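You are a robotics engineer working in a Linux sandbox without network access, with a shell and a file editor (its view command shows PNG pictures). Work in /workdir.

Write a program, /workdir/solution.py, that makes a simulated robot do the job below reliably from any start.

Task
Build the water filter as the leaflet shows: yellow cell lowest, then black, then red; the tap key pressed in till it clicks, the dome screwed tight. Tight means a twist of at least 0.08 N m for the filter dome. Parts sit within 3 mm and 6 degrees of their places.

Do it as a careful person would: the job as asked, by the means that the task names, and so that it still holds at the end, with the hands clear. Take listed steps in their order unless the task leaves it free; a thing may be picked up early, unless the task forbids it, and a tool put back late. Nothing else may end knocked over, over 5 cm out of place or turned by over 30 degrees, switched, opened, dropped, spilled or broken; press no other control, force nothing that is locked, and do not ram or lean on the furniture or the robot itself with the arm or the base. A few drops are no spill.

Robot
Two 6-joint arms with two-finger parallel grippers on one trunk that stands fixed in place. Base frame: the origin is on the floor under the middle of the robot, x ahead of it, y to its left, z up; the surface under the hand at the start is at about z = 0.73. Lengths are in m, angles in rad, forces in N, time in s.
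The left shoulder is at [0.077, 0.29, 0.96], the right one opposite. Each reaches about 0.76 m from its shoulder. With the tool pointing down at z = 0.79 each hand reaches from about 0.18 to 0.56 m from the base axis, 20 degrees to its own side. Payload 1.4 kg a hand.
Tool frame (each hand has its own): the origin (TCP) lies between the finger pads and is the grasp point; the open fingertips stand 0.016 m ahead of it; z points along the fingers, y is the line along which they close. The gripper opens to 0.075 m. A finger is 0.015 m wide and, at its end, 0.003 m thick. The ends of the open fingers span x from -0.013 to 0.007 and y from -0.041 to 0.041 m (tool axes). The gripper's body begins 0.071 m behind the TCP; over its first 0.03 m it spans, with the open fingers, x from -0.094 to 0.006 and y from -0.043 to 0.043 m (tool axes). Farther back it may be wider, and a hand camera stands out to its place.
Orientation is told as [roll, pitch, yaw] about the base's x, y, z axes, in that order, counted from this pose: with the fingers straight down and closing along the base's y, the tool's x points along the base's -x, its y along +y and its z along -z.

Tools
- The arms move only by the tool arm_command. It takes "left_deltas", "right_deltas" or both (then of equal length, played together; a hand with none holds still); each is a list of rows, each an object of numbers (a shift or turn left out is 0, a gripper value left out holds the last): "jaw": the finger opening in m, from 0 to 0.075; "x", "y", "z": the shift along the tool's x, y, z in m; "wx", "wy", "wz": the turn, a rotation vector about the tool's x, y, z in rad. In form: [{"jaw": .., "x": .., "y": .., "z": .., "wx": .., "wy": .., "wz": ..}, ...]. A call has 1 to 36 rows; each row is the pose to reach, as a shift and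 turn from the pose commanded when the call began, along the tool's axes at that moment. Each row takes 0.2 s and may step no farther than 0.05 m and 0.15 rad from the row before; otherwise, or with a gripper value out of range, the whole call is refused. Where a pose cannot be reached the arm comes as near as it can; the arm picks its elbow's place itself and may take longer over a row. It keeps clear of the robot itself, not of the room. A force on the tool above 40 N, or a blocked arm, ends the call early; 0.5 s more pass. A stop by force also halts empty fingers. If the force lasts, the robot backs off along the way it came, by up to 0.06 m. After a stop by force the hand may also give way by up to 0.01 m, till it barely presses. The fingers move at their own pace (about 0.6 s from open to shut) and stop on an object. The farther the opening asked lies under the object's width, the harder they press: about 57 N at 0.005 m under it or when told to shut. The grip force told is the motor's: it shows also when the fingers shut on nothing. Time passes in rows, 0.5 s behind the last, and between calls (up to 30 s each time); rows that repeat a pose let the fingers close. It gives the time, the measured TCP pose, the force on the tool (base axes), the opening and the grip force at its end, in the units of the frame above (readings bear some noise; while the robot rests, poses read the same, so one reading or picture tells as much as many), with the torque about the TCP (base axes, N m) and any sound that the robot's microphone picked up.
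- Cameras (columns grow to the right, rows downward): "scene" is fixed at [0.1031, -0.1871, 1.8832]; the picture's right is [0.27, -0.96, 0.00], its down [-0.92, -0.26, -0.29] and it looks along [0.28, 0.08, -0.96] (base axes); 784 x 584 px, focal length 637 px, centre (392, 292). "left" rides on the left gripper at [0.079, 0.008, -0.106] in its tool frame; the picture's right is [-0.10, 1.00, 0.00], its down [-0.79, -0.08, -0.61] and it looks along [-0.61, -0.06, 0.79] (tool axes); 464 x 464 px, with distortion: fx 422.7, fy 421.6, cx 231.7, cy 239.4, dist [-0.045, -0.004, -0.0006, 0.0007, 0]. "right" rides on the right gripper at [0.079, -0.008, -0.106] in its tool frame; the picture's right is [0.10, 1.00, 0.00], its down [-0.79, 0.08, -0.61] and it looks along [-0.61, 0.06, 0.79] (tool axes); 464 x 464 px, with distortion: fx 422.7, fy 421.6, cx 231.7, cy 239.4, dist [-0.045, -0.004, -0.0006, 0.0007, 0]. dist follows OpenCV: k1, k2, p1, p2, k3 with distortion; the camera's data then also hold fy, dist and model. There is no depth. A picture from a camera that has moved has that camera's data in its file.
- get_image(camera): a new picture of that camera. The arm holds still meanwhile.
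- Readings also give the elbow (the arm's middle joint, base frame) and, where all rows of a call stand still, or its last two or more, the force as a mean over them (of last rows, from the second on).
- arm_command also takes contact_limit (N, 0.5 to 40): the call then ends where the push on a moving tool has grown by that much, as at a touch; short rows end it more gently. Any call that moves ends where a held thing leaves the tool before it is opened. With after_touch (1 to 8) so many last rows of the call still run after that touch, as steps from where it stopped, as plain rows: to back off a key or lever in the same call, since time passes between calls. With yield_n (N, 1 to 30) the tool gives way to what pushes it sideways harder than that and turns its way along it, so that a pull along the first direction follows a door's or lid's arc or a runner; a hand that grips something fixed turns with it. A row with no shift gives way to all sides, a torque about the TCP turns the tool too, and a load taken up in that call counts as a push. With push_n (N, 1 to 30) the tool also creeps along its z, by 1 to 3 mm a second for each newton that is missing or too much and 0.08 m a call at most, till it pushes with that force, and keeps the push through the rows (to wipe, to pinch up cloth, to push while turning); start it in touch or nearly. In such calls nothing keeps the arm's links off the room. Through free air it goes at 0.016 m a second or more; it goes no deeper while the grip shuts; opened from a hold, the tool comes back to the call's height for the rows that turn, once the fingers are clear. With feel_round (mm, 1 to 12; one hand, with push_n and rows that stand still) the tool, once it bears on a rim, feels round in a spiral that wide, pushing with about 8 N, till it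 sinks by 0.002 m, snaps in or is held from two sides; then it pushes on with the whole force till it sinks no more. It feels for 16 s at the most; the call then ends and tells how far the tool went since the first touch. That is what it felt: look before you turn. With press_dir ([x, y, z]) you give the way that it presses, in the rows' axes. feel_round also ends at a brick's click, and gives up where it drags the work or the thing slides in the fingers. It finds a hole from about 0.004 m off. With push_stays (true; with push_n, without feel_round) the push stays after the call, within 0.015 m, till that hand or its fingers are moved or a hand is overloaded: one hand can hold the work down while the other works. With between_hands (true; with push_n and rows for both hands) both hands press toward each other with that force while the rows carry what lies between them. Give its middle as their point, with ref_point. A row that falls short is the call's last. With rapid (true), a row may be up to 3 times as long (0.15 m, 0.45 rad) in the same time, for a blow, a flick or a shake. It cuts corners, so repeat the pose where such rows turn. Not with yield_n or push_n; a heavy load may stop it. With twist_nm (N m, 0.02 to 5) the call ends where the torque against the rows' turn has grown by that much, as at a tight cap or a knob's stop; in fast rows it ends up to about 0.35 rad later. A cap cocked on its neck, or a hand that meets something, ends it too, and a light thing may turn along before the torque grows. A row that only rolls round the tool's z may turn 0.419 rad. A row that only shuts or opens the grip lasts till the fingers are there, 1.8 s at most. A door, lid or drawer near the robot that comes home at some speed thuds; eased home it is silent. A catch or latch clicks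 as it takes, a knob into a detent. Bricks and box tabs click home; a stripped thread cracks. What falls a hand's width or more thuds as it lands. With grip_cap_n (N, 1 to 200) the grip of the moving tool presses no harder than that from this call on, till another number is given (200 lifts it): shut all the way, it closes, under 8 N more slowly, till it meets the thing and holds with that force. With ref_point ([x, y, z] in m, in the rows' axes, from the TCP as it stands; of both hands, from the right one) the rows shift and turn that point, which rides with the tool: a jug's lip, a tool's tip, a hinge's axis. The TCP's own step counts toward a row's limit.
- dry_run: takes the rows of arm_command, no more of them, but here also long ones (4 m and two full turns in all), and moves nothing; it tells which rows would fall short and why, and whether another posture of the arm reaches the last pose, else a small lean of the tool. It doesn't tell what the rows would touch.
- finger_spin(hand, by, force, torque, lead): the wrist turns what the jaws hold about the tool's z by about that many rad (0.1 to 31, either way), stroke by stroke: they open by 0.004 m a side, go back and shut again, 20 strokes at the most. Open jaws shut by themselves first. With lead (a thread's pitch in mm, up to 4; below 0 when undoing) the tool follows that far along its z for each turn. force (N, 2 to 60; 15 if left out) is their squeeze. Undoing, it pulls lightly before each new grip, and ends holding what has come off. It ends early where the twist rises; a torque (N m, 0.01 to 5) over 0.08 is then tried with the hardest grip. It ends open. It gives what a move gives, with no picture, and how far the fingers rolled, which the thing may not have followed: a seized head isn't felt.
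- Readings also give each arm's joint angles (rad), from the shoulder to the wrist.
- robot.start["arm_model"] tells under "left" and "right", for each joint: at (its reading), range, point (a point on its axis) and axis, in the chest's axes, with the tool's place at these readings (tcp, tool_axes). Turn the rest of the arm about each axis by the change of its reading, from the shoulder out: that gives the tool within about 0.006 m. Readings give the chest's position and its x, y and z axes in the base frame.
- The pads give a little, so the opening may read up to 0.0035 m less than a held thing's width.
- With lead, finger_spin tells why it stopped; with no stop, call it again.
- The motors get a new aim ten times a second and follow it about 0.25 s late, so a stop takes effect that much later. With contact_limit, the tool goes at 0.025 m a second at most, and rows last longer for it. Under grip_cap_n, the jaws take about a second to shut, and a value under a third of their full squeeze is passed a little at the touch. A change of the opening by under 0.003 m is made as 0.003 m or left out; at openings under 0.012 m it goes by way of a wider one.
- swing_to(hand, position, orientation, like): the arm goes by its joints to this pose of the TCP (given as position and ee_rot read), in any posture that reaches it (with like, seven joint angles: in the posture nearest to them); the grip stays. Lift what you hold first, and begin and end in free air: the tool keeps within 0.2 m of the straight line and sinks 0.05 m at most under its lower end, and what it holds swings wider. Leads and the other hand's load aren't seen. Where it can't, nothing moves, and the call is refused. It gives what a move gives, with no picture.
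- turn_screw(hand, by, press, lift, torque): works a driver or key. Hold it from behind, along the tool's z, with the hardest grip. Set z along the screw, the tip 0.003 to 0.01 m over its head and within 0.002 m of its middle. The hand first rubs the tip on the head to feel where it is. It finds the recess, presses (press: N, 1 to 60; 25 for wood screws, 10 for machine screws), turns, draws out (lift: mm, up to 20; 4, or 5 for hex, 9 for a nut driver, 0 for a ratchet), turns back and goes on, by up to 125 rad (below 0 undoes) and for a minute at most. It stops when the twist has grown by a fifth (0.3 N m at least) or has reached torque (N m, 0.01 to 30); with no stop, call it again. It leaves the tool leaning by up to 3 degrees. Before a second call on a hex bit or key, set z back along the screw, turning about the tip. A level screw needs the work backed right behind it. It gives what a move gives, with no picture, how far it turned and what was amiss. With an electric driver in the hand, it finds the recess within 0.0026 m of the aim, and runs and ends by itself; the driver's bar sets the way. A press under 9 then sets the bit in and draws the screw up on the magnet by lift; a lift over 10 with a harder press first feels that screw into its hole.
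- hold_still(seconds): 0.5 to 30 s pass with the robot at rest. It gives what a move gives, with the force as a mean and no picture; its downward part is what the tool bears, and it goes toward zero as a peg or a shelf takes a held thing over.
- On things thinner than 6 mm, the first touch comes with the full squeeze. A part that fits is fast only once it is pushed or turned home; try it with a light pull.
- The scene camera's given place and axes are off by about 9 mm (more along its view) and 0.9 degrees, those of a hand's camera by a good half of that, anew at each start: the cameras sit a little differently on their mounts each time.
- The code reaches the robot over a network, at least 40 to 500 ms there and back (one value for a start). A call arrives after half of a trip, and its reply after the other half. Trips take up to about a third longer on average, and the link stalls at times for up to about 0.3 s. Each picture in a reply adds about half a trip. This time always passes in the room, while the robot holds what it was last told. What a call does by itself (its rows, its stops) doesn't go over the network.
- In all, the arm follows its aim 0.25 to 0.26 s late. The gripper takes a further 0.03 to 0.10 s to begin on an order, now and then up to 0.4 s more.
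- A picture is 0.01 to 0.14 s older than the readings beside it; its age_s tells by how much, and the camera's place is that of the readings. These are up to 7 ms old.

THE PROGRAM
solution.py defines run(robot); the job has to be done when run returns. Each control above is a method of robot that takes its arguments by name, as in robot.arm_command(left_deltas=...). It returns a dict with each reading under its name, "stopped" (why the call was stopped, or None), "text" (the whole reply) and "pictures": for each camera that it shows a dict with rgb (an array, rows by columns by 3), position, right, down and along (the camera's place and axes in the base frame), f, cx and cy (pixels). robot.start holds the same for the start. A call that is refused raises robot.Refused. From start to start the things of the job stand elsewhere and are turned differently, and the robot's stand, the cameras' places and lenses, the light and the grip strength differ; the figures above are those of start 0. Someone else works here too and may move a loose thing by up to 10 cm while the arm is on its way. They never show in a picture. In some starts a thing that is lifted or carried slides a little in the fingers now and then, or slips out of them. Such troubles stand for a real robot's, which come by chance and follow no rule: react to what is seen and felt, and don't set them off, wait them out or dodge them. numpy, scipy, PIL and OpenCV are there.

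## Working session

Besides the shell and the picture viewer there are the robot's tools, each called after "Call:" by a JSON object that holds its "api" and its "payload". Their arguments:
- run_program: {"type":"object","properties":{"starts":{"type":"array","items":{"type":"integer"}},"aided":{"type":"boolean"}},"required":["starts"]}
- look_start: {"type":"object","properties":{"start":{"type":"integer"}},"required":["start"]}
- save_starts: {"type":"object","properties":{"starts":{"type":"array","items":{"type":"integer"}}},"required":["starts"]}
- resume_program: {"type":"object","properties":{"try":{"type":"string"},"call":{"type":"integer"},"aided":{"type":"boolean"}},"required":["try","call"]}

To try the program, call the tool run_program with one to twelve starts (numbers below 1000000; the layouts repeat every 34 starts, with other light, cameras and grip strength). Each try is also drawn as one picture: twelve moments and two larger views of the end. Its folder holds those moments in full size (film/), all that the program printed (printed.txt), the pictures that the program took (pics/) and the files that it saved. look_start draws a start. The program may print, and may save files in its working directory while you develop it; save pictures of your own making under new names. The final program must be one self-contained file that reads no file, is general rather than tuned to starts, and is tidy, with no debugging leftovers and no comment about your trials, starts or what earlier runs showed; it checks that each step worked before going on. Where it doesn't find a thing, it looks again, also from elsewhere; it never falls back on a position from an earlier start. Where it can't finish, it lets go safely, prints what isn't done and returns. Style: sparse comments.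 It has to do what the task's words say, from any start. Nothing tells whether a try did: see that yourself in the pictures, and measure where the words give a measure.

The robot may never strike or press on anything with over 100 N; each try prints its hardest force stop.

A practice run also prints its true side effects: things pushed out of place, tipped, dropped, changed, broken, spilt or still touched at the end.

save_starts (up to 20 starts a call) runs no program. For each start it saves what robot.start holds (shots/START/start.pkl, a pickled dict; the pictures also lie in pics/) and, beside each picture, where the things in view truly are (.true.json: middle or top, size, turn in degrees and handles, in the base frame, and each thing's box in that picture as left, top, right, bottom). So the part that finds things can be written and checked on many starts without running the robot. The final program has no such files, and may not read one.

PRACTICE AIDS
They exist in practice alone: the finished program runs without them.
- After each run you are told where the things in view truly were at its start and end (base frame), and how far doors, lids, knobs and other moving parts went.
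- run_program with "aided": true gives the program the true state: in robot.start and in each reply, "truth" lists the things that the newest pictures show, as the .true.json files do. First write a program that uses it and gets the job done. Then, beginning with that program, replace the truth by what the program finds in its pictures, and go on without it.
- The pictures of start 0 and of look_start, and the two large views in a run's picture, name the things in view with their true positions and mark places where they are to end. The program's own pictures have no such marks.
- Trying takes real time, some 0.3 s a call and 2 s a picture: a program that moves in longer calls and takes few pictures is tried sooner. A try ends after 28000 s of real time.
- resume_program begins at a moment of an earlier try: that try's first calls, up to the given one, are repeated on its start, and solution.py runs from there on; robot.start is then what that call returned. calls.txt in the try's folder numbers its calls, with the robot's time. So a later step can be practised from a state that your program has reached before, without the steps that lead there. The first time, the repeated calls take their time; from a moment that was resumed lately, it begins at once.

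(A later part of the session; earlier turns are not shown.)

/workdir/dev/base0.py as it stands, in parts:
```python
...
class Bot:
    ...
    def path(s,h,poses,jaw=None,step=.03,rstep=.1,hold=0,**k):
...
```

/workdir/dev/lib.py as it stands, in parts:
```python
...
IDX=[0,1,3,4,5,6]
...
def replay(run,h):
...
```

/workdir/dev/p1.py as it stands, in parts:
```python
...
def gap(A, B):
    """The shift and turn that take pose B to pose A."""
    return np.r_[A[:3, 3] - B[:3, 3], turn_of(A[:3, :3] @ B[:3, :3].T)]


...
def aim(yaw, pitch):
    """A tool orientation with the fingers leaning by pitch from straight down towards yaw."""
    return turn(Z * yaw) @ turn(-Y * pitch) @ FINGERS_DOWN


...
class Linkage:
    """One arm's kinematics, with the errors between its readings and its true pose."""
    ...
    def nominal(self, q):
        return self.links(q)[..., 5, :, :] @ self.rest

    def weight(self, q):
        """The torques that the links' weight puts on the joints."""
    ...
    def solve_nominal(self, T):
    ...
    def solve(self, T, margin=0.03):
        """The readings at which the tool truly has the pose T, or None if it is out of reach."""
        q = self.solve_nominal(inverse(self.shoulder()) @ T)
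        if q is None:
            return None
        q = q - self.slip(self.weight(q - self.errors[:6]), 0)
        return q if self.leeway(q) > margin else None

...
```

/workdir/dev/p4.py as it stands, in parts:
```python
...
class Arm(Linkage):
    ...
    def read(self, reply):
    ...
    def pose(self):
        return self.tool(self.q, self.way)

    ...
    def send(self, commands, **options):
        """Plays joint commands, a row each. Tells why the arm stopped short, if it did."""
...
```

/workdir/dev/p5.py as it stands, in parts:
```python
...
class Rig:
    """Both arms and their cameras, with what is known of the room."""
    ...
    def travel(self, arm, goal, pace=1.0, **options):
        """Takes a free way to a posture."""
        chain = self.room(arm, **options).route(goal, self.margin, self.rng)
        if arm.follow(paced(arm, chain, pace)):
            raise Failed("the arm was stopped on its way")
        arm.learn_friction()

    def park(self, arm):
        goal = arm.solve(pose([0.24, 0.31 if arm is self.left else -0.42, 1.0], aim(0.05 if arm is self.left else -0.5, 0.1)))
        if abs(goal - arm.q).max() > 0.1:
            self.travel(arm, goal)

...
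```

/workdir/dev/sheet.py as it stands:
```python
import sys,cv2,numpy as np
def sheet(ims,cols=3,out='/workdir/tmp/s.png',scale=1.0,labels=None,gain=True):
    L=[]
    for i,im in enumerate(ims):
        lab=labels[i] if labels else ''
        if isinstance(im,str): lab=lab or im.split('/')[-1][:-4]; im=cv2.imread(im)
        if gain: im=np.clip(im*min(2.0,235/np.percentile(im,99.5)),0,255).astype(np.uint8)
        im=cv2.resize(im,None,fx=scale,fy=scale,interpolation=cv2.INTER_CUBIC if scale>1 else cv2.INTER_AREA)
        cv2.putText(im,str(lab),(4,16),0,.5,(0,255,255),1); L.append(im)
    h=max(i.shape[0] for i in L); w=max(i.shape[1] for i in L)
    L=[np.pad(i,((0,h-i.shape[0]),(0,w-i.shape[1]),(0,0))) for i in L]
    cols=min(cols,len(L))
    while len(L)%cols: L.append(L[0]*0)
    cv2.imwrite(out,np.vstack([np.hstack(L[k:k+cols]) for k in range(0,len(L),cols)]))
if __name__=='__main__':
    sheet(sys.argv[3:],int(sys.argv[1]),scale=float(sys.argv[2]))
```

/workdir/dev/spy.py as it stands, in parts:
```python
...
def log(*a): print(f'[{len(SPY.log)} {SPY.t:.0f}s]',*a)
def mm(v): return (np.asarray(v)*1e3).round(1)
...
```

```bash
cd /workdir && cat dev/p3.py dev/p5.py
```

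```text
# ---------------------------------------------------------------- what is where

def doubt_of(across, up, tilt, spin):
    return np.diag(np.array([across, across, up, tilt, tilt, spin]) ** 2)


STANDING = doubt_of(0.02, 0.0002, 0.002, 0.001)
ANYHOW = doubt_of(0.02, 0.005, 0.2, 0.2)


def resting(shape, spot, R=np.eye(3), floor=BOARD):
    """The pose of a part turned by R that has its middle over spot and rests on the floor."""
    p = np.r_[spot[:2], 0] - R @ shape.middle
    return pose([p[0], p[1], floor - (shape.hull @ R[2]).min()], R)


class Thing:
    """A part for as long as it stays at one place."""

    def __init__(self, name, T, doubt):
        self.name, self.shape = name, SHAPES[name]
        self.pose = self.assumed = T
        self.spread = self.doubt = doubt
        self.seen = self.missed = 0

    @property
    def middle(self):
        return apply(self.pose, self.shape.middle)


class View:
    """The posture at which a picture was taken, and what was found in it."""

    def __init__(self, arm=None, q=None, way=None):
        self.arm, self.q, self.way = arm, q, way
        self.weight = arm.weight(q) if arm else None
        self.sightings = []


class World:
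    """Estimates the places of the parts together with the errors of both arms and of the scene camera."""

    JOINT_NOISE = np.array([0.7, 0.7, 0.7, 1.2, 1.2, 1.2]) * 1e-3
    SCENE_SPREAD = np.array([0.01, 0.01, 0.015, 0.016, 0.016, 0.016])
    FIT_NOISE = np.array([0.2 * MM] * 3 + [0.003] * 3)

    def __init__(self, arms, scene):
        self.arms, self.scene, self.scene_errors = arms, scene, np.zeros(6)
        self.things, self.views, self.slots = {}, [], {}
        self.middle = np.array([0.43, 0.0])
        self.adjust()

    def camera(self, view):
        """A view's camera pose, the unknowns it depends on, how it does, and its own noise."""
        if view.arm is None:
            return nudged(self.scene, self.scene_errors), self.slots["scene"], np.eye(6), np.zeros((6, 6))
        T, J = view.arm.camera(view.q, view.way, view.weight)
        return T, self.slots[view.arm], J, J[:, :6] * self.JOINT_NOISE

    def note(self, view, camera, thing, match):
        """Records a match; thing is None for the hand's own fingers."""
        E = np.c_[match.evidence[:, :6] @ both(camera[:3, :3]), match.evidence[:, 6]]
        view.sightings.append((thing, inverse(camera) @ match.pose, E))
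        if view not in self.views:
            self.views.append(view)
            del self.views[24:-40]

    def add_view(self, view, H, b):
        camera, slot, J, noise = self.camera(view)
        rows = np.zeros((len(view.sightings), 6, len(b) + 1))
        shared, own = np.zeros((len(rows) * 6, 6)), np.eye(len(rows) * 6)
        for k, (thing, relative, E) in enumerate(view.sightings):
            T = thing.pose if thing else camera @ inverse(view.arm.mount())
            rows[k, :, -1] = r = E[:, :6] @ gap(inverse(camera) @ T, relative) + E[:, 6]
            by_thing = E[:, :6] @ both(camera[:3, :3].T)
            by_camera = -by_thing @ lever(T[:3, 3] - camera[:3, 3])
            block = slice(6 * k, 6 * k + 6)
            if thing:
                rows[k][:, self.slots[thing]] = by_thing
                rows[k][:, slot] = by_camera @ J
                shared[block] = by_camera @ noise
            else:
                rows[k][:, slot[12:18]] = by_camera @ J[:, 12:18]
            alone = np.eye(6) + (by_thing * self.FIT_NOISE ** 2) @ by_thing.T
            surprise = r @ np.linalg.solve(alone + shared[block] @ shared[block].T, r)
            own[block, block] = alone * (1 + surprise / 8) * (1 if thing else 4)
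        rows = np.linalg.solve(np.linalg.cholesky(own + shared @ shared.T), rows.reshape(len(own), -1))
        used = np.flatnonzero(rows[:, :-1].any(0))
        H[np.ix_(used, used)] += rows[:, used].T @ rows[:, used]
        b[used] += rows[:, used].T @ rows[:, -1]

    def adjust(self, rounds=6):
        things = list(dict.fromkeys(s[0] for view in self.views for s in view.sightings if s[0]))
        sizes = [len(arm.errors) for arm in self.arms] + [6] * (1 + len(things))
        ends = np.cumsum(sizes)
        self.slots = {key: np.arange(end - size, end)
                      for key, size, end in zip([*self.arms, "scene", *things], sizes, ends)}
        for _ in range(rounds):
            H, b = np.zeros((ends[-1], ends[-1])), np.zeros(ends[-1])
            priors = [(np.diag(arm.SPREAD ** 2), arm.errors - arm.USUAL) for arm in self.arms]
            priors += [(np.diag(self.SCENE_SPREAD ** 2), self.scene_errors)]
            priors += [(thing.spread, gap(thing.pose, thing.assumed)) for thing in things]
            for slot, (spread, astray) in zip(self.slots.values(), priors):
                H[np.ix_(slot, slot)] = firmness = np.linalg.inv(spread)
                b[slot] = firmness @ astray
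            for view in self.views:
                self.add_view(view, H, b)
            self.doubt = np.linalg.inv(H)
            step = -self.doubt @ b
            for arm in self.arms:
                arm.errors = arm.errors + step[self.slots[arm]]
            self.scene_errors = self.scene_errors + step[self.slots["scene"]]
            for thing in things:
                slot = self.slots[thing]
                thing.pose, thing.doubt = nudged(thing.pose, step[slot]), self.doubt[np.ix_(slot, slot)]
            if step @ H @ step < 0.3:
                break

    def seeming_doubt(self, view, T, thing=None):
        """How uncertain a pose is as seen from a view: by the camera's errors and by the thing's own."""
        camera, slot, J, noise = self.camera(view)
        L = -lever(T[:3, 3] - camera[:3, 3])
        J, extra = L @ J, L @ noise @ noise.T @ L.T + np.diag(self.FIT_NOISE ** 2)
        if thing in self.slots:
            J, slot = np.c_[J, np.eye(6)], np.r_[slot, self.slots[thing]]
        elif thing:
            extra = extra + thing.doubt
        return J @ self.doubt[np.ix_(slot, slot)] @ J.T + extra

    def finger_sightings(self, arm):
        return sum(thing is None for view in self.views if view.arm is arm for thing, _, _ in view.sightings)

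    def see_fingers(self, shot, view, opening):
        mount = view.arm.mount()
        tool = shot.camera @ inverse(mount)
        slot = self.slots[view.arm][12:18]
        L = both(tool[:3, :3]) @ lever(-mount[:3, 3])
        doubt = L @ self.doubt[np.ix_(slot, slot)] @ L.T + np.diag(self.FIT_NOISE ** 2) * 4
        depths = (-2, -1, 0, 1, 2) if doubt[:3, :3].trace() > (3 * MM) ** 2 else (0,)
        match = shot.find(Shape([], lines=on_fingers(FINGER_OUTLINE, opening)),
                          [shifted(tool, shot.camera[:3, 2] * 4 * MM * d) for d in depths], doubt)
        if match.edges > 0.45:
            self.note(view, shot.camera, None, match)
            self.adjust()
            shot.camera = self.camera(view)[0]
        return match

    def screen(self, shot):
        shot.screens = [(thing.shape, thing.pose) for thing in self.things.values()]

    def recognise(self, shot, view, thing):
        """Looks for a known thing where it is expected."""
        doubt = self.seeming_doubt(view, thing.pose, thing) * 2
        match = shot.find(thing.shape, [thing.pose], doubt)
        if match.shown > 0.25 and convincing(thing.name, match):
            self.note(view, shot.camera, thing, match)
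            thing.seen, thing.missed = thing.seen + 1, 0
            return match
        return None

    def recognise_all(self, shot, view, skip=()):
        """Refines the camera's pose and the things' places by all that the picture shows."""
        matches = {}
        self.screen(shot)
        for thing in sorted(self.things.values(), key=lambda t: -t.shape.girth):
            if thing.name not in skip and (match := self.recognise(shot, view, thing)):
                matches[thing.name] = match
                if norm(shot.pixels(apply(match.pose, thing.shape.middle)) - shot.pixels(thing.middle)) > 4:
                    self.refresh(shot, view)
        self.refresh(shot, view)
        return matches

    def refresh(self, shot, view):
        self.adjust()
        shot.camera = self.camera(view)[0]
        self.screen(shot)

    def spots(self, near=None, within=0.0):
        """Places at which to look for a part: all over the work top, or around a point."""
        grid = np.array(list(itertools.product(np.arange(0.19, 0.76, 0.06), np.arange(-0.6, 0.62, 0.06))))
        if near is not None:
            grid = grid - grid.mean(0) + near[:2]
            grid = grid[norm(grid - near[:2]) < within + 0.045]
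        if "tank" in self.things:
            offset = grid - self.things["tank"].pose[:2, 3]
            grid = grid[(offset[:, 0] > -0.25) & (offset[:, 0] < 0.18) & (offset[:, 1] > -0.54) & (offset[:, 1] < 0.48)]
        return grid

    def vacant(self, name, T):
        shape = SHAPES[name]
        middle = apply(T, shape.middle)
        return all(norm((middle - other.middle)[:2]) > shape.girth + other.shape.girth - 0.008
                   for other in self.things.values() if other.name != name)

    def seek(self, shot, view, name, spots):
        """The best match for a part that lies as it usually does on one of the spots."""
        shape = SHAPES[name]
        turns = [turn(Z * a * math.pi / 8) @ turn(Y * 1.885) for a in range(16)] if name == "key" else [np.eye(3)]
        ahead = shot.camera[:3, 3] + shot.camera[:3, 2] * min(1, 1.3 * (shot.camera[2, 3] - BOARD))
        doubt = self.seeming_doubt(view, pose(ahead)) + usual_spread(name)
        return shot.find(shape, [resting(shape, spot, R) for spot in spots for R in turns], doubt, 6,
                         lambda T: self.vacant(name, T))

    def discover(self, shot, view, names, near=None, within=0.0):
        """Finds those of the named parts that the picture shows plainly, the plainest first."""
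        matches = {}
        while names := [name for name in names if name not in self.things]:
            for name in names:
                if name not in matches or not self.vacant(name, matches[name].pose):
                    matches[name] = self.seek(shot, view, name, self.spots(near, within))
            names = [name for name in names if matches[name].shown > 0.5 and plain(name, matches[name])]
            if names:
                name = max(names, key=lambda n: matches[n].quality + SHAPES[n].girth)
                thing = self.things[name] = Thing(name, matches[name].pose, usual_spread(name))
                thing.pose = thing.assumed = settled(name, thing.pose)
                thing.seen = 1
                self.note(view, shot.camera, thing, matches[name])
                self.screen(shot)
        self.adjust()


def usual_spread(name):
    return STANDING + doubt_of(0, 0, 0, {"key": 0.2, "tank": 0.05}.get(name, 0))


def settled(name, T):
    """The pose in which a part usually rests that is nearest to T."""
    if name == "key":
        R = turn(Z * math.atan2(T[1, 2], T[0, 2])) @ turn(Y * 1.885)
    else:
        R = turn_onto(T[:3, 2], Z) @ T[:3, :3]
    return resting(SHAPES[name], apply(T, SHAPES[name].middle), R)


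def convincing(name, match):
    return match.edges > 0.3 and match.quality > 0.42


def plain(name, match):
    return match.edges > 0.45 and match.colour > 0.3 and match.quality > 0.55


# ---------------------------------------------------------------- looking and reaching

class Rig:
    """Both arms and their cameras, with what is known of the room."""

    def __init__(self, robot):
        self.robot, self.rng = robot, np.random.default_rng(0)
        self.left, self.right = self.arms = [Arm(robot, side) for side in ("left", "right")]
        self.left.other, self.right.other = self.right, self.left
        scene = robot.start["pictures"]["scene"]
        u, _, v = np.linalg.svd(np.c_[scene["right"], scene["down"], scene["along"]])
        self.world = World(self.arms, pose(scene["position"], u @ v))
        self.things = self.world.things
        self.margin = 0.03

    def room(self, arm, **options):
        return Room(self.world, arm, **{"held": arm.held, **options})

    def travel(self, arm, goal, pace=1.0, **options):
        """Takes a free way to a posture."""
        chain = self.room(arm, **options).route(goal, self.margin, self.rng)
        if arm.follow(paced(arm, chain, pace)):
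            raise Failed("the arm was stopped on its way")
        arm.learn_friction()

    def park(self, arm):
        goal = arm.solve(pose([0.24, 0.31 if arm is self.left else -0.42, 1.0], aim(0.05 if arm is self.left else -0.5, 0.1)))
        if abs(goal - arm.q).max() > 0.1:
            self.travel(arm, goal)

    def snap(self, arm=None):
        """A new picture from an arm's camera or the scene camera, with the fingers masked."""
        name = arm.side if arm else "scene"
        picture = self.robot.get_image(camera=name)["pictures"][name]
        view = View(arm, arm.q.copy(), arm.way.copy()) if arm else View()
        shot = Shot(picture, self.world.camera(view)[0])
        if arm:
            if arm.opening > 0.06 and not arm.held and self.world.finger_sightings(arm) < 4:
                self.world.see_fingers(shot, view, arm.opening)
            shot.mask_fingers(shot.camera @ inverse(arm.mount()), arm.opening)
        return shot, view

    def observe(self, arm=None, skip=()):
        shot, view = self.snap(arm)
        return shot, view, self.world.recognise_all(shot, view, skip)

    def viewpoint(self, arm, point, distances, liking=None, count=300):
        """A free posture from which the hand's camera has the point in view above the fingers."""
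        sight = unit(arm.camera_rest[:3, :3] @ [0, -0.2, 1])
        azimuth = math.atan2(point[1] - 0.3 * arm.sign, point[0] - 0.06)
        options = []
        for _ in range(count):
            R = aim(azimuth + self.rng.uniform(-1.3, 1.3), self.rng.uniform(-0.6, 0.8)) @ turn(X * self.rng.uniform(-0.3, 0.3))
            T = pose(point - R @ (arm.camera_rest[:3, 3] + sight * self.rng.uniform(*distances)), R)
            if (q := arm.solve(T, 0.15)) is not None:
                options.append((q, T))
        if options:
            free = self.room(arm).clearance([q for q, _ in options]) > self.margin + 0.005
            options = [option for option, ok in zip(options, free) if ok]
        if not options:
            raise Failed("no place to look from")
        return max(options, key=lambda o: (liking(*o) if liking else 0) - 0.3 * norm(o[0] - arm.q))[0]

    def survey(self):
        """Finds the parts, and calibrates each arm by seeing them from several postures."""
        for arm in self.arms:
            self.park(arm)
        shot, view = self.snap()
        self.world.discover(shot, view, list(SHAPES))
        if "tank" in self.things:
            self.world.middle = self.things["tank"].pose[:2, 3].copy()
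        for arm in self.arms:
            visited = []

            def novelty(q, T):
                return min([norm((q - other) * [0.5, 0.5, 0.5, 1, 1, 1]) for other in visited], default=0)

            for offset in (0.3, 0.33, 0.18, 0.18, 0.02, 0.02, 0.0):
                shot, view, _ = self.observe(arm)
                self.world.discover(shot, view, list(SHAPES))
                visited.append(arm.q)
                point = np.r_[self.world.middle + [-0.04, offset * arm.sign], 0.78]
                self.travel(arm, self.viewpoint(arm, point, (0.25, 0.38), novelty))
            self.observe(arm)
            self.park(arm)
        self.margin = 0.015
```

```bash
cd /workdir && cat dev/p4.py dev/spy.py dev/x1.py dev/fake.py dev/lib.py dev/build.py
```

```text
# ---------------------------------------------------------------- moving the arms

JOINTS = [0, 1, 3, 4, 5, 6]


def between(A, B, stride, swing):
    """Poses on the straight way from A to B, without A."""
    d = gap(B, A)
    n = max(1, math.ceil(norm(d[:3]) / stride), math.ceil(norm(d[3:]) / swing))
    return [nudged(A, d * i / n) for i in range(1, n + 1)]


class Arm(Linkage):
    """Drives one arm's soft joints to true poses, making up for their friction."""

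    STIFFNESS = np.array([80, 80, 80, 12, 12, 12])
    FRICTION = np.array([4, 13, 7, 5, 5.5, 4.5]) * 1e-3
    FINE = np.array([0.6, 0.6, 0.6, 1.2, 1.2, 2]) * 1e-3

    def __init__(self, robot, side):
        super().__init__(side)
        self.robot = robot
        self.q, self.way, self.drive = None, np.zeros(6), np.zeros(6)
        self.lag = np.array([self.FRICTION, self.FRICTION])
        self.held, self.jaw, self.other = None, WIDE, None
        self.read(robot.start)
        self.command = self.measured

    def read(self, reply):
        q = np.array(reply[self.side + "_joint angles"])[JOINTS]
        if self.q is not None:
            self.way = np.clip(self.way + (q - self.q) / 0.003, -1, 1)
        R = Rotation.from_euler("xyz", reply[self.side + "_ee_rot"]).as_matrix() @ FINGERS_DOWN
        self.measured = pose(reply[self.side + "_position"], R)
        finer = self.solve_nominal(self.measured)
        self.q = q if finer is None else q + np.clip(finer - q, -0.0005, 0.0005)
        self.opening, self.squeeze = reply[self.side + "_grip_width"], reply[self.side + "_grasp_force"]

    @property
    def pose(self):
        return self.tool(self.q, self.way)

    def jacobian(self, q):
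        links = self.links(q)
        P, A = self.joint_lines(links)
        return np.vstack([np.cross(A, (links[5] @ self.rest)[:3, 3] - P).T, A.T])

    def strain(self):
        """How far the joints lie behind their command."""
        q = self.solve_nominal(self.command)
        return np.zeros(6) if q is None else q - self.q

    def wrench(self):
        """The force and torque with which the tool presses, from the joints' strain beyond their friction."""
        strain = self.strain()
        torque = self.STIFFNESS * (strain - np.clip(strain, -self.FRICTION, self.FRICTION))
        scale = 1 / (self.STIFFNESS * self.FRICTION)
        J = self.jacobian(self.q).T * scale[:, None]
        return np.linalg.solve(J.T @ J + np.diag([1e-4] * 3 + [1] * 3), J.T @ (torque * scale))

    def send(self, commands, **options):
        """Plays joint commands, a row each. Tells why the arm stopped short, if it did."""
        poses = []
        for T in self.nominal(np.clip(commands, self.LOW, self.HIGH)):
            poses += between(poses[-1] if poses else self.command, T, 0.048, 0.145)
        self.heard = ""
        while poses:
            batch, poses = poses[:36], poses[36:]
            steps = [gap(inverse(self.command) @ T, np.eye(4)).tolist() for T in batch]
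            rows = [dict(zip(("x", "y", "z", "wx", "wy", "wz"), step), jaw=self.jaw) for step in steps]
            reply = self.robot.arm_command(**{self.side + "_deltas": rows}, **options)
            self.read(reply)
            self.other.read(reply)
            self.heard += reply["text"]
            self.command = self.measured if reply["stopped"] else batch[-1]
            if reply["stopped"]:
                self.drive[:] = 0
                return reply["stopped"]
        return None

    def follow(self, postures, push=None, rest=0, **options):
        """Moves the joints through the postures; push is a force and torque to build up on the way."""
        commands, mark = [], self.q.copy()
        for i, q in enumerate(postures):
            turned = abs(q - mark) > self.FINE
            self.drive = np.where(turned, np.sign(q - mark), self.drive)
            mark = np.where(turned, q, mark)
            command = q + self.drive * np.where(self.drive > 0, *self.lag)
            if push is not None:
                share = push if np.ndim(push) == 1 else push[i]
                command = command + self.jacobian(q).T @ share / self.STIFFNESS
            commands.append(command)
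        return self.send(commands + commands[-1:] * rest, **options)

    def line(self, T, stride=0.02, swing=0.1, start=None):
        postures = [self.solve(P, 0) for P in between(self.pose if start is None else start, T, stride, swing)]
        if any(q is None for q in postures):
            raise Failed("out of reach")
        return postures

    def glide(self, T, stride=0.02, **options):
        return self.follow(self.line(T, stride), **options)

    def learn_friction(self):
        lag = self.strain() * self.drive
        for row, way in zip(self.lag, (1, -1)):
            row[self.drive == way] = np.clip(lag, 0, 2 * self.FRICTION)[self.drive == way]

    def settle(self, T, within=0.6 * MM, tries=4):
        """Brings the free tool to T more exactly than one move does."""
        for _ in range(tries):
            miss = gap(T, self.pose)
            if norm(miss[:3]) < within and norm(miss[3:]) < 12 * within:
                break
            if self.follow([q - self.LASH * self.way for q in self.line(T, 0.012)]):
                raise Failed("the arm met something")
            self.learn_friction()

    def set_jaw(self, opening, rows=3, **options):
        self.jaw = float(np.clip(opening, 0, WIDE))
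        return self.send([self.q + self.strain()] * rows, **options)


class Body:
    """Balls that cover an arm, for keeping it clear of things."""

    LINKS = [(1, 0.08, 1.06, 0.04), (1, 0.08, 1.15, 0.04), (1, 0.08, 1.224, 0.05), (2, 0.13, 1.284, 0.045),
             (2, 0.2, 1.284, 0.035), (2, 0.26, 1.284, 0.035), (2, 0.325, 1.284, 0.043), (3, 0.365, 1.265, 0.04),
             (3, 0.385, 1.21, 0.04), (4, 0.325, 1.21, 0.042), (5, 0.325, 1.165, 0.036)]
    HAND = [(x, y, -87, 17) for x in (-79, -56, -33, -10) for y in (-36, -12, 12, 36)] + \
           [(x, 0, -116, 11) for x in (0, 20, 40, 60)] + [(86, 0, -114, 25)]
    FINGER = [(4.5, 1.4, 14.8, 1.5), (-4, 1.4, 14.8, 1.5), (4, 2.2, 8, 2.2), (-9, 2.2, 8, 2.2), (3.5, 2.8, 0, 2.8),
              (-16, 2.8, 0, 2.8), (2.5, 3.8, -11, 3.8), (-11, 3.8, -11, 3.8), (-24, 3.8, -11, 3.8)] + \
             [(6 - r - share * width, r + 0.5, z, r) for z, r, width in ((-22, 6, 33), (-35, 8.5, 40), (-50, 11.5, 48), (-64, 12, 58))
              for share in (0, 0.5, 1)]

    def __init__(self, arm, opening, held=None):
        self.arm = arm
        links = np.array(self.LINKS)
        self.link, self.on_link = links[:, 0].astype(int), np.c_[links[:, 1], np.full(len(links), 0.3 * arm.sign), links[:, 2]]
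        finger = np.array(self.FINGER)
        balls = [np.array(self.HAND) * MM] + [np.c_[c, finger[:, 3]] * MM for c in on_fingers(finger[:, :3], opening)]
        if held:
            balls.append(np.c_[apply(held.pose, held.shape.hull[::2]), np.full(len(held.shape.hull[::2]), 2 * MM)])
        self.on_tool = np.vstack(balls)[:, :3]
        self.radii = np.r_[links[:, 3], np.vstack(balls)[:, 3]]

    def centres(self, postures):
        arm = self.arm
        links = arm.shoulder() @ arm.links(postures + arm.slip(arm.weight(postures[len(postures) // 2]), 0))
        carriers, tool = links[:, self.link], links[:, 5] @ arm.rest
        on_link = (carriers[..., :3, :3] @ self.on_link[..., None])[..., 0] + carriers[..., :3, 3]
        return np.concatenate([on_link, self.on_tool @ tool[:, :3, :3].transpose(0, 2, 1) + tool[:, None, :3, 3]], 1)


class Room:
    """What one arm has to keep clear of: the furniture, the parts and the other arm."""

    def __init__(self, world, arm, opening=None, held=None, ignore=(), alone=False):
        self.arm, self.body = arm, Body(arm, max(arm.opening, arm.jaw) if opening is None else opening, held)
        self.things = [thing for thing in world.things.values() if thing.name not in ignore]
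        self.middle = world.middle
        other = Body(arm.other, arm.other.opening, arm.other.held)
        self.others = None if alone else (other.centres(arm.other.q[None])[0], other.radii)

    def floor(self, postures):
        return (self.body.centres(np.array(postures))[..., 2] - self.body.radii).min(1) - BOARD

    def clearance(self, postures, floor=True):
        centres, radii = self.body.centres(np.array(postures)), self.body.radii
        x, y, z = np.moveaxis(centres, -1, 0)
        ahead, aside = x - self.middle[0], y - self.middle[1]
        back_lip = np.maximum(0.146 - ahead, z - 0.755) if floor else np.maximum(0.146 - ahead, z - 0.755) + 0.006
        leaflet = np.maximum((0.16 + (z - TABLE) * 0.45 - ahead) * 0.9, aside + 0.08)
        towel = np.maximum(aside + 0.6, z - 0.82)
        own_stand = np.maximum(x - 0.19, z - 0.9)
        own_trunk = np.maximum(x - 0.1, abs(y) - 0.15)
        free = np.minimum.reduce([back_lip, leaflet, towel, own_stand, own_trunk, 0.485 - aside, 0.32 - ahead]
                                 + [z - BOARD] * floor)
        for thing in self.things:
            near = norm(centres - thing.middle) < thing.shape.radius + thing.shape.height / 2 + radii + 0.03
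            free[near] = np.minimum(free[near], thing.shape.distance(apply(inverse(thing.pose), centres[near])))
        free = (free - radii).min(1)
        if self.others is not None:
            points, sizes = self.others
            close = norm(np.clip(points, centres.min((0, 1)), centres.max((0, 1))) - points) < 0.13
            if close.any():
                apart = cdist(centres.reshape(-1, 3), points[close]) - sizes[close]
                free = np.minimum(free, (apart.min(1).reshape(len(free), -1) - radii).min(1))
        return free

    def route(self, goal, margin, rng):
        """A short chain of postures to the goal that keeps the margin, or as much of it as its ends do."""
        lengths = np.array([0.4, 0.45, 0.35, 0.2, 0.2, 0.08])
        nodes = np.array([self.arm.q, goal])
        ends = np.minimum(self.clearance(nodes) - 1.5 * MM, margin)

        def passable(a, b):
            q = np.linspace(a, b, 2 + int(norm((b - a) * lengths) / 0.008))
            needed = np.minimum((ends + 0.2 * norm((q[:, None] - nodes[:2]) * lengths)).min(1), margin)
            return (self.clearance(q[::3]) >= needed[::3]).all() and (self.clearance(q) >= needed).all()

        if passable(*nodes):
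            return list(nodes)
        known = {(0, 1): False}
        for spread in (0.15, 0.25, 0.35, 0.5, 0.7):
            share = np.clip(rng.uniform(-0.3, 1.3, (70, 1)), 0, 1)
            more = nodes[0] + share * (goal - nodes[0]) + rng.normal(size=(70, 6)) * spread * [0.6, 1, 1, 1, 0.5, 0.4]
            more = np.clip(more + [0, -0.6 * spread, 0, 0, 0, 0], self.arm.LOW + 0.1, self.arm.HIGH - 0.1)
            nodes = np.vstack([nodes, more[self.clearance(more) > margin]])
            cost = cdist(nodes * lengths, nodes * lengths) + 0.02
            for _ in range(60):
                for (i, j), ok in known.items():
                    cost[i, j] = cost[j, i] = cost[i, j] * ok
                before = dijkstra(cost, indices=1, return_predecessors=True)[1]
                chain = [0]
                while before[chain[-1]] >= 0:
                    chain.append(before[chain[-1]])
                if chain[-1] != 1:
                    break
                for edge in map(tuple, map(sorted, itertools.pairwise(chain))):
                    if edge not in known:
                        known[edge] = passable(*nodes[list(edge)])
                    if not known[edge]:
                        break
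                else:
                    return list(nodes[chain])
        raise Failed("no free way for the arm")


def paced(arm, chain, pace):
    """Postures along a chain, a row apart, that ease off towards its end."""
    fine = np.vstack([np.linspace(a, b, 25)[1:] for a, b in itertools.pairwise(chain)])
    fine = np.vstack([chain[0], fine])
    T = arm.nominal(fine)
    turned = Rotation.from_matrix(T[1:, :3, :3] @ T[:-1, :3, :3].transpose(0, 2, 1)).magnitude()
    rows = np.maximum.reduce([norm(np.diff(T[:, :3, 3], axis=0)) / 0.04, turned / 0.13, abs(np.diff(fine, axis=0)).max(1) / 0.16])
    along = np.r_[0, np.cumsum(rows / pace)]
    marks = np.linspace(0, along[-1], math.ceil(along[-1]) + 1)
    marks = np.r_[marks[1:-1], along[-1] - min(0.25, along[-1] / 4), along[-1]]
    return list(np.array([np.interp(marks, along, column) for column in fine.T]).T)


# ======== development only
import pickle, time, traceback
np.set_printoptions(precision=4, suppress=True, linewidth=170)
SHORT={'filter tank':'tank','tap key':'key','mineral stone case':'case','filter deck':'deck','cartridge sleeve':'sleeve','sand cell':'yellow','charcoal cell':'black','resin cell':'red','filter dome':'dome','tank ring':'ring','tank lid':'lid','teak board':'board'}
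class Spy:
    def __init__(s,r): s.r=r; s.start=r.start; s.Refused=r.Refused; s.log=[]; s.tag=''; s.truth={}; s.fits=[]; s.t=0; s.eat(r.start)
    def eat(s,o): s.truth.update({SHORT[t['name']]:t for t in o.get('truth',[]) if t['name'] in SHORT}); s.t=o.get('t',s.t)
    def __getattr__(s,n):
        def f(**k):
            o=getattr(s.r,n)(**k); s.log.append(dict(o,call=n,tag=s.tag,args=k)); s.eat(o)
            if o.get('stopped'): print('   [stop]',len(s.log),o['stopped'])
            for l in o.get('text','').split('\n'):
                if 'sound' in l or 'heard' in l: print('   [snd]',len(s.log),l)
            return o
        return f
SPY=None
def log(*a): print(f'[{len(SPY.log)} {SPY.t:.0f}s]',*a)
def mm(v): return (np.asarray(v)*1e3).round(1)
_init=Shot.__init__
def _i(self,*a): _init(self,*a); self.index=len(SPY.log)-1
Shot.__init__=_i
_find=Shot.find
def _f(self,shape,*a,**k):
    m=_find(self,shape,*a,**k)
    if m.pose is not None and m.shown>.1: SPY.fits.append((self.index,next((n for n,s in SHAPES.items() if s is shape),None),inverse(self.camera)@m.pose,m.edges,m.colour,m.shown,self.camera,np.packbits(self.masked>0)))
    return m
Shot.find=_f
def spied(f):
    def run(robot):
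        global SPY
        SPY=Spy(robot)
        try: f(SPY)
        except Exception: print(traceback.format_exc()[-1500:])
        finally: pickle.dump((robot.start,SPY.log),open('log.pkl','wb')); pickle.dump(SPY.fits,open('fits.pkl','wb')); print('cpu',round(time.process_time()))
    return run
def keep(rig,name='state.pkl'):
    for a in rig.arms: a.robot=None
    r=rig.robot; rig.robot=None; pickle.dump(rig.__dict__,open(name,'wb')); rig.robot=r
    for a in rig.arms: a.robot=r
@spied
def run(robot):
    rig=Rig(robot); rig.survey()
    log({n:(t.seen,mm(t.middle-robot.truth[n]['centre']).tolist()) for n,t in rig.things.items() if n in robot.truth})
    for a in rig.arms: log(mm(a.errors[:18]),mm(np.sqrt(np.diag(rig.world.doubt))[rig.world.slots[a]][:18]))
    L,R=rig.arms; c=np.r_[rig.world.middle,0]
    robot.tag='settle'
    for T in (pose(c+[0,0,.93],aim(.6,.6)),pose([.35,-.25,.86],aim(0,.2))):
        rig.travel(R,R.solve(T)); 
        for k in range(6):
            e=[norm(gap(T,R.pose)[:3])]
            for i in range(4): R.settle(T,.0002,1); e.append(norm(gap(T,R.pose)[:3]))
            log(mm(e),mm(R.lag[0]),mm(R.lag[1])); T=shifted(T,rig.rng.normal(size=3)*.002)
    robot.tag='hand'
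    for P,w in((pose([.36,-.08,.98],aim(1.5,.1)),.075),(pose([.36,-.08,.98],aim(.0,.1)),.02),(pose([.36,-.05,1.0],aim(.6,.9)),.04)):
        rig.travel(R,R.solve(P)); R.set_jaw(w); seen=[]
        for k in range(3):
            try: rig.travel(L,rig.viewpoint(L,apply(R.pose,np.array([0,0,-.07])),(.26,.36),lambda q,T:T[:3,2]@[0,0,1]+min([norm(T[:3,3]-s) for s in seen],default=0)*10,800))
            except Failed as e: log(e); continue
            seen.append(L.pose[:3,3]); sh,v=rig.snap(L); robot.log[-1]['extra']=(sh.camera,Body(R,R.opening).centres(R.q[None])[0],Body(R,R.opening).radii,R.pose)
        rig.park(L)
# kinematic stand-in for catching plain bugs
exec(open('/workdir/dev/lib.py').read())
class Fake:
    class Refused(Exception): pass
    def __init__(s,k):
        s.start=pickle.load(open(f'/workdir/shots/{k}/start.pkl','rb')); s.o=dict(s.start); s.L={h:Linkage(h) for h in('left','right')}
        s.T={h:pose(s.o[h+'_position'],Rotation.from_euler('xyz',s.o[h+'_ee_rot']).as_matrix()@FINGERS_DOWN) for h in s.L}
    def arm_command(s,**k):
        for h in s.L:
            if h+'_deltas' in k:
                r=k[h+'_deltas'][-1]; T=s.T[h]=s.T[h]@pose([r[c] for c in 'xyz'],turn([r['w'+c] for c in 'xyz'])); s.o['t']+=.2*len(k[h+'_deltas'])+.7
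                s.o.update({h+'_position':T[:3,3],h+'_ee_rot':Rotation.from_matrix(T[:3,:3]@FINGERS_DOWN).as_euler('xyz'),h+'_joint angles':np.insert(s.L[h].solve_nominal(T),2,0),h+'_grip_width':r['jaw']})
        return dict(s.o,pictures={})
    def get_image(s,camera):
        p=dict(s.start['pictures'][camera])
        if camera!='scene': p['rgb']=p['rgb']*0+100
        return dict(pictures={camera:p},text='')
if __name__=='__main__':
    os.chdir('/workdir/tmp'); exec(open('/workdir/solution.py').read()); run(Fake(int(sys.argv[1])))
import sys,os,pickle,json,glob,time
os.environ['OMP_NUM_THREADS']='1'; os.environ['OPENBLAS_NUM_THREADS']='1'
sys.path.insert(0,'/workdir/dev')
for _f in sorted(glob.glob('/workdir/dev/p[0-9].py')): exec(compile(open(_f).read(),_f,'exec'))
from sheet import sheet
np.set_printoptions(precision=4,suppress=True,linewidth=170); cv2.setNumThreads(1)
SHORT={'filter tank':'tank','tap key':'key','mineral stone case':'case','filter deck':'deck','cartridge sleeve':'sleeve','sand cell':'yellow','charcoal cell':'black','resin cell':'red','filter dome':'dome','tank ring':'ring','tank lid':'lid','teak board':'board'}
def camof(pic):
    U,_,V=np.linalg.svd(np.stack([pic['right'],pic['down'],pic['along']],1)); return pose(pic['position'],U@V)
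def draw(shot,rgb,items,scale=1):
    im=np.clip(rgb[:,:,::-1]*min(2.,235/np.percentile(rgb,99.5)),0,255).astype(np.uint8); im=cv2.resize(im,None,fx=scale,fy=scale,interpolation=cv2.INTER_CUBIC)
    for k in cv2.findContours(cv2.resize(shot.masked,im.shape[1::-1]),cv2.RETR_LIST,cv2.CHAIN_APPROX_SIMPLE)[0]: cv2.polylines(im,[k],True,(160,0,160))
    for shape,T,txt in items:
        if T is None: continue
        _,u,_,ok=shot.outline(shape,T)
        for p in u[ok&shot.in_picture(u)]: cv2.circle(im,tuple((((p+.5)*scale-.5)*8).astype(int).tolist()),5,(0,255,0),-1,cv2.LINE_AA,3)
        c=shot.pixels(T[:3,3])*scale
        if abs(c).max()<3000: cv2.putText(im,txt,tuple(c.astype(int).tolist()),0,.4,(0,255,255),1)
    return im
IDX=[0,1,3,4,5,6]
def logviews(run):
    s,L=pickle.load(open(f'/workdir/runs/{run}/log.pkl','rb')); last=dict(s); V=[]; way={h:np.zeros(6) for h in('left','right')}; TT={}
    for l in [s]+L:
        for t in l.get('truth',[]):
            if t['name'] in SHORT: TT.setdefault(SHORT[t['name']],t)
    for i,l in enumerate(L):
        if 't' in l:
            for h in way:
                d=(np.array(l[h+'_joint angles'])-last[h+'_joint angles'])[IDX]; way[h]=np.clip(way[h]+d/.004,-1,1)
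        last.update(l); TT.update({SHORT[t['name']]:t for t in l.get('truth',[]) if t['name'] in SHORT})
        for c,p in l.get('pictures',{}).items():
            v=dict(i=i,cam=c,pic=p,tag=l.get('tag'),truth=dict(TT))
            if c!='scene': v.update(q=np.array(last[c+'_joint angles'])[IDX],way=way[c].copy(),w=last[c+'_grip_width'])
            V.append(v)
    return s,V
def replay(run,h):
    s,L=pickle.load(open(f'/workdir/runs/{run}/log.pkl','rb')); K=Linkage(h)
    P=lambda o:pose(o[h+'_position'],Rotation.from_euler('xyz',o[h+'_ee_rot']).as_matrix()@FINGERS_DOWN); T=P(s); out=[]
    for i,l in enumerate(L):
        if l['call']=='arm_command' and h+'_deltas' in l['args']:
            rows=[T@pose([r[c] for c in 'xyz'],turn([r['w'+c] for c in 'xyz'])) for r in l['args'][h+'_deltas']]; T=P(l) if l['stopped'] else rows[-1]
            out.append(dict(i=i,tag=l['tag'],cmd=np.array([K.solve_nominal(r) for r in rows]),q=K.solve_nominal(P(l)),l=l))
    return out
import sys,glob
s=''.join(open(f).read() for f in sorted(glob.glob('/workdir/dev/p[0-9].py')))
if len(sys.argv)>1: s+=open('/workdir/dev/spy.py').read()+open(f'/workdir/dev/{sys.argv[1]}.py').read()
compile(s,'solution.py','exec'); open('/workdir/solution.py','w').write(s.rstrip()+'\n'); print(s.count('\n'),'lines')
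```

View /workdir/start0/pics/000_scene.png

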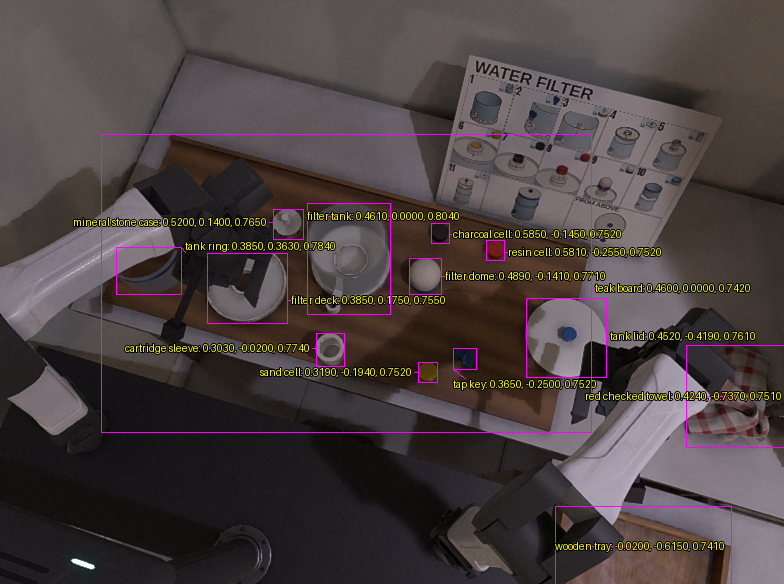

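```bash
cd /workdir && ls runs && cat > tmp/lag.py <<'E'
exec(open('/workdir/dev/lib.py').read())
for run in sorted(os.listdir('runs')):
    if not os.path.exists(f'runs/{run}/log.pkl') or run<'005': continue
    for h in ('left','right'):
        try: R=replay(run,h)
        except Exception as e: print(run,h,'x',repr(e)[:60]); continue
        K=Linkage(h); D=[]
        for a,b in zip(R,R[1:]):
            if b['l']['stopped'] or a['l']['stopped'] or b['cmd'].ndim<2: continue
            q=np.array(b['l'][h+'_joint angles'])[IDX]; c=np.vstack([a['cmd'][-1],b['cmd']])
            d=c[-1]-c[max(-len(c),-4)]; d1=c[-1]-c[-2]
            D.append((c[-1]-q,d,K.weight(q),d1,q-a['q']))
        if len(D)<8: continue
        D=np.array(D); s=f'{run} {h} n={len(D)}'
        for j in range(6):
            ok=(abs(D[:,1,j])>.03)&(D[:,1,j]*D[:,3,j]>=0); sg=np.sign(D[ok,1,j]); y=D[ok,0,j]*1e3; w=D[ok,2,j]
            if ok.sum()<5: s+=' | -'; continue
            A=np.c_[sg,np.ones(len(y))]
            x=np.linalg.lstsq(A,y,rcond=None)[0]; s+=f' | {x[0]:4.1f} {x[1]:4.1f} ±{np.std(y-A@x):.1f}'
        print(s)
E
python tmp/lag.py
```

```text
003_start0
004_start0
004_start27
004_start9
005_start0
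005_start21
005_start28
005_start7
006_start0
007_start0
005_start0 left x KeyError('args')
005_start0 right x KeyError('args')
005_start21 left x KeyError('args')
005_start21 right x KeyError('args')
005_start28 left x KeyError('args')
005_start28 right x KeyError('args')
005_start7 left x KeyError('args')
005_start7 right x KeyError('args')
006_start0 left x KeyError('args')
006_start0 right x KeyError('args')
007_start0 left n=20 |  3.2  0.6 ±3.0 |  8.2  1.0 ±4.8 |  8.4 -2.8 ±6.2 |  7.7 -0.0 ±4.7 |  7.9  0.4 ±2.4 |  3.9 -0.7 ±3.6
007_start0 right n=64 |  4.6 -0.8 ±3.0 | 12.7 -1.4 ±2.9 |  7.6  1.5 ±5.4 |  9.8 -3.3 ±5.2 |  6.9 -0.6 ±2.5 |  7.4 -1.0 ±2.4
```

```bash
cd /workdir && python - <<'E'
import re
s=open('dev/p4.py').read()
s=s.replace('''        self.measured = pose(reply[self.side + "_position"], R)
        finer = self.solve_nominal(self.measured)
        self.q = q if finer is None else q + np.clip(finer - q, -0.0005, 0.0005)
        self.opening''','''        self.q, self.measured = q, pose(reply[self.side + "_position"], R)
        self.opening''')
open('dev/p4.py','w').write(s)
E
cat > dev/x2.py <<'E'
@spied
def run(robot):
    rig=Rig(robot); L,R=rig.arms; rig.park(L)
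    for T in (pose([.46,0,.96],aim(.6,.5)),pose([.35,-.25,.86],aim(0,.2))):
        g=R.solve(T); rig.travel(R,g); d=np.array([1,1,-1,-1,1,1])
        def trial(name,cmds,n=4):
            E=[];P=[]
            for k in range(n):
                R.send([g+rig.rng.normal(size=6)*.03]*2)
                R.send(cmds); E.append(g-R.q); P.append(gap(R.nominal(R.q),R.nominal(g))[:3])
            log(f'{name:10s}',mm(np.mean(E,0)),mm(np.std(E,0)),'xyz',mm(np.mean(P,0)),mm(np.std(P,0)))
        b=g-d*.045
        trial('fast',[b,b,b,g])
        trial('mid',[b,b]+list(np.linspace(b,g,4)))
        trial('slow',[b,b]+list(np.linspace(b,g,13)))
        F=R.FRICTION
        trial('dith1',[g+F*a*(-1)**i for i,a in enumerate(np.linspace(3.5,0.3,14))]+[g])
        trial('dith2',[g+F*a*(-1)**i for i,a in enumerate(np.linspace(2.5,0.3,12)) for _ in range(2)]+[g])
        for j in (1,3):
            o=[]
            R.send([b,b,b,g]); q0=R.q[j]
            for k in range(1,13):
                c=g.copy(); c[j]+=d[j]*.002*k; R.send([c]); o.append((R.q[j]-q0)*d[j])
            log('creep',j,mm((g[j]-q0)*d[j]),mm(o))
        q0=R.q.copy(); R.read(robot.hold_still(seconds=5)); log('rest',mm(R.q-q0))
    print(robot.log[-2]['text']); print(robot.log[-2].keys())
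E
python dev/build.py x2
```

```text
1239 lines
```

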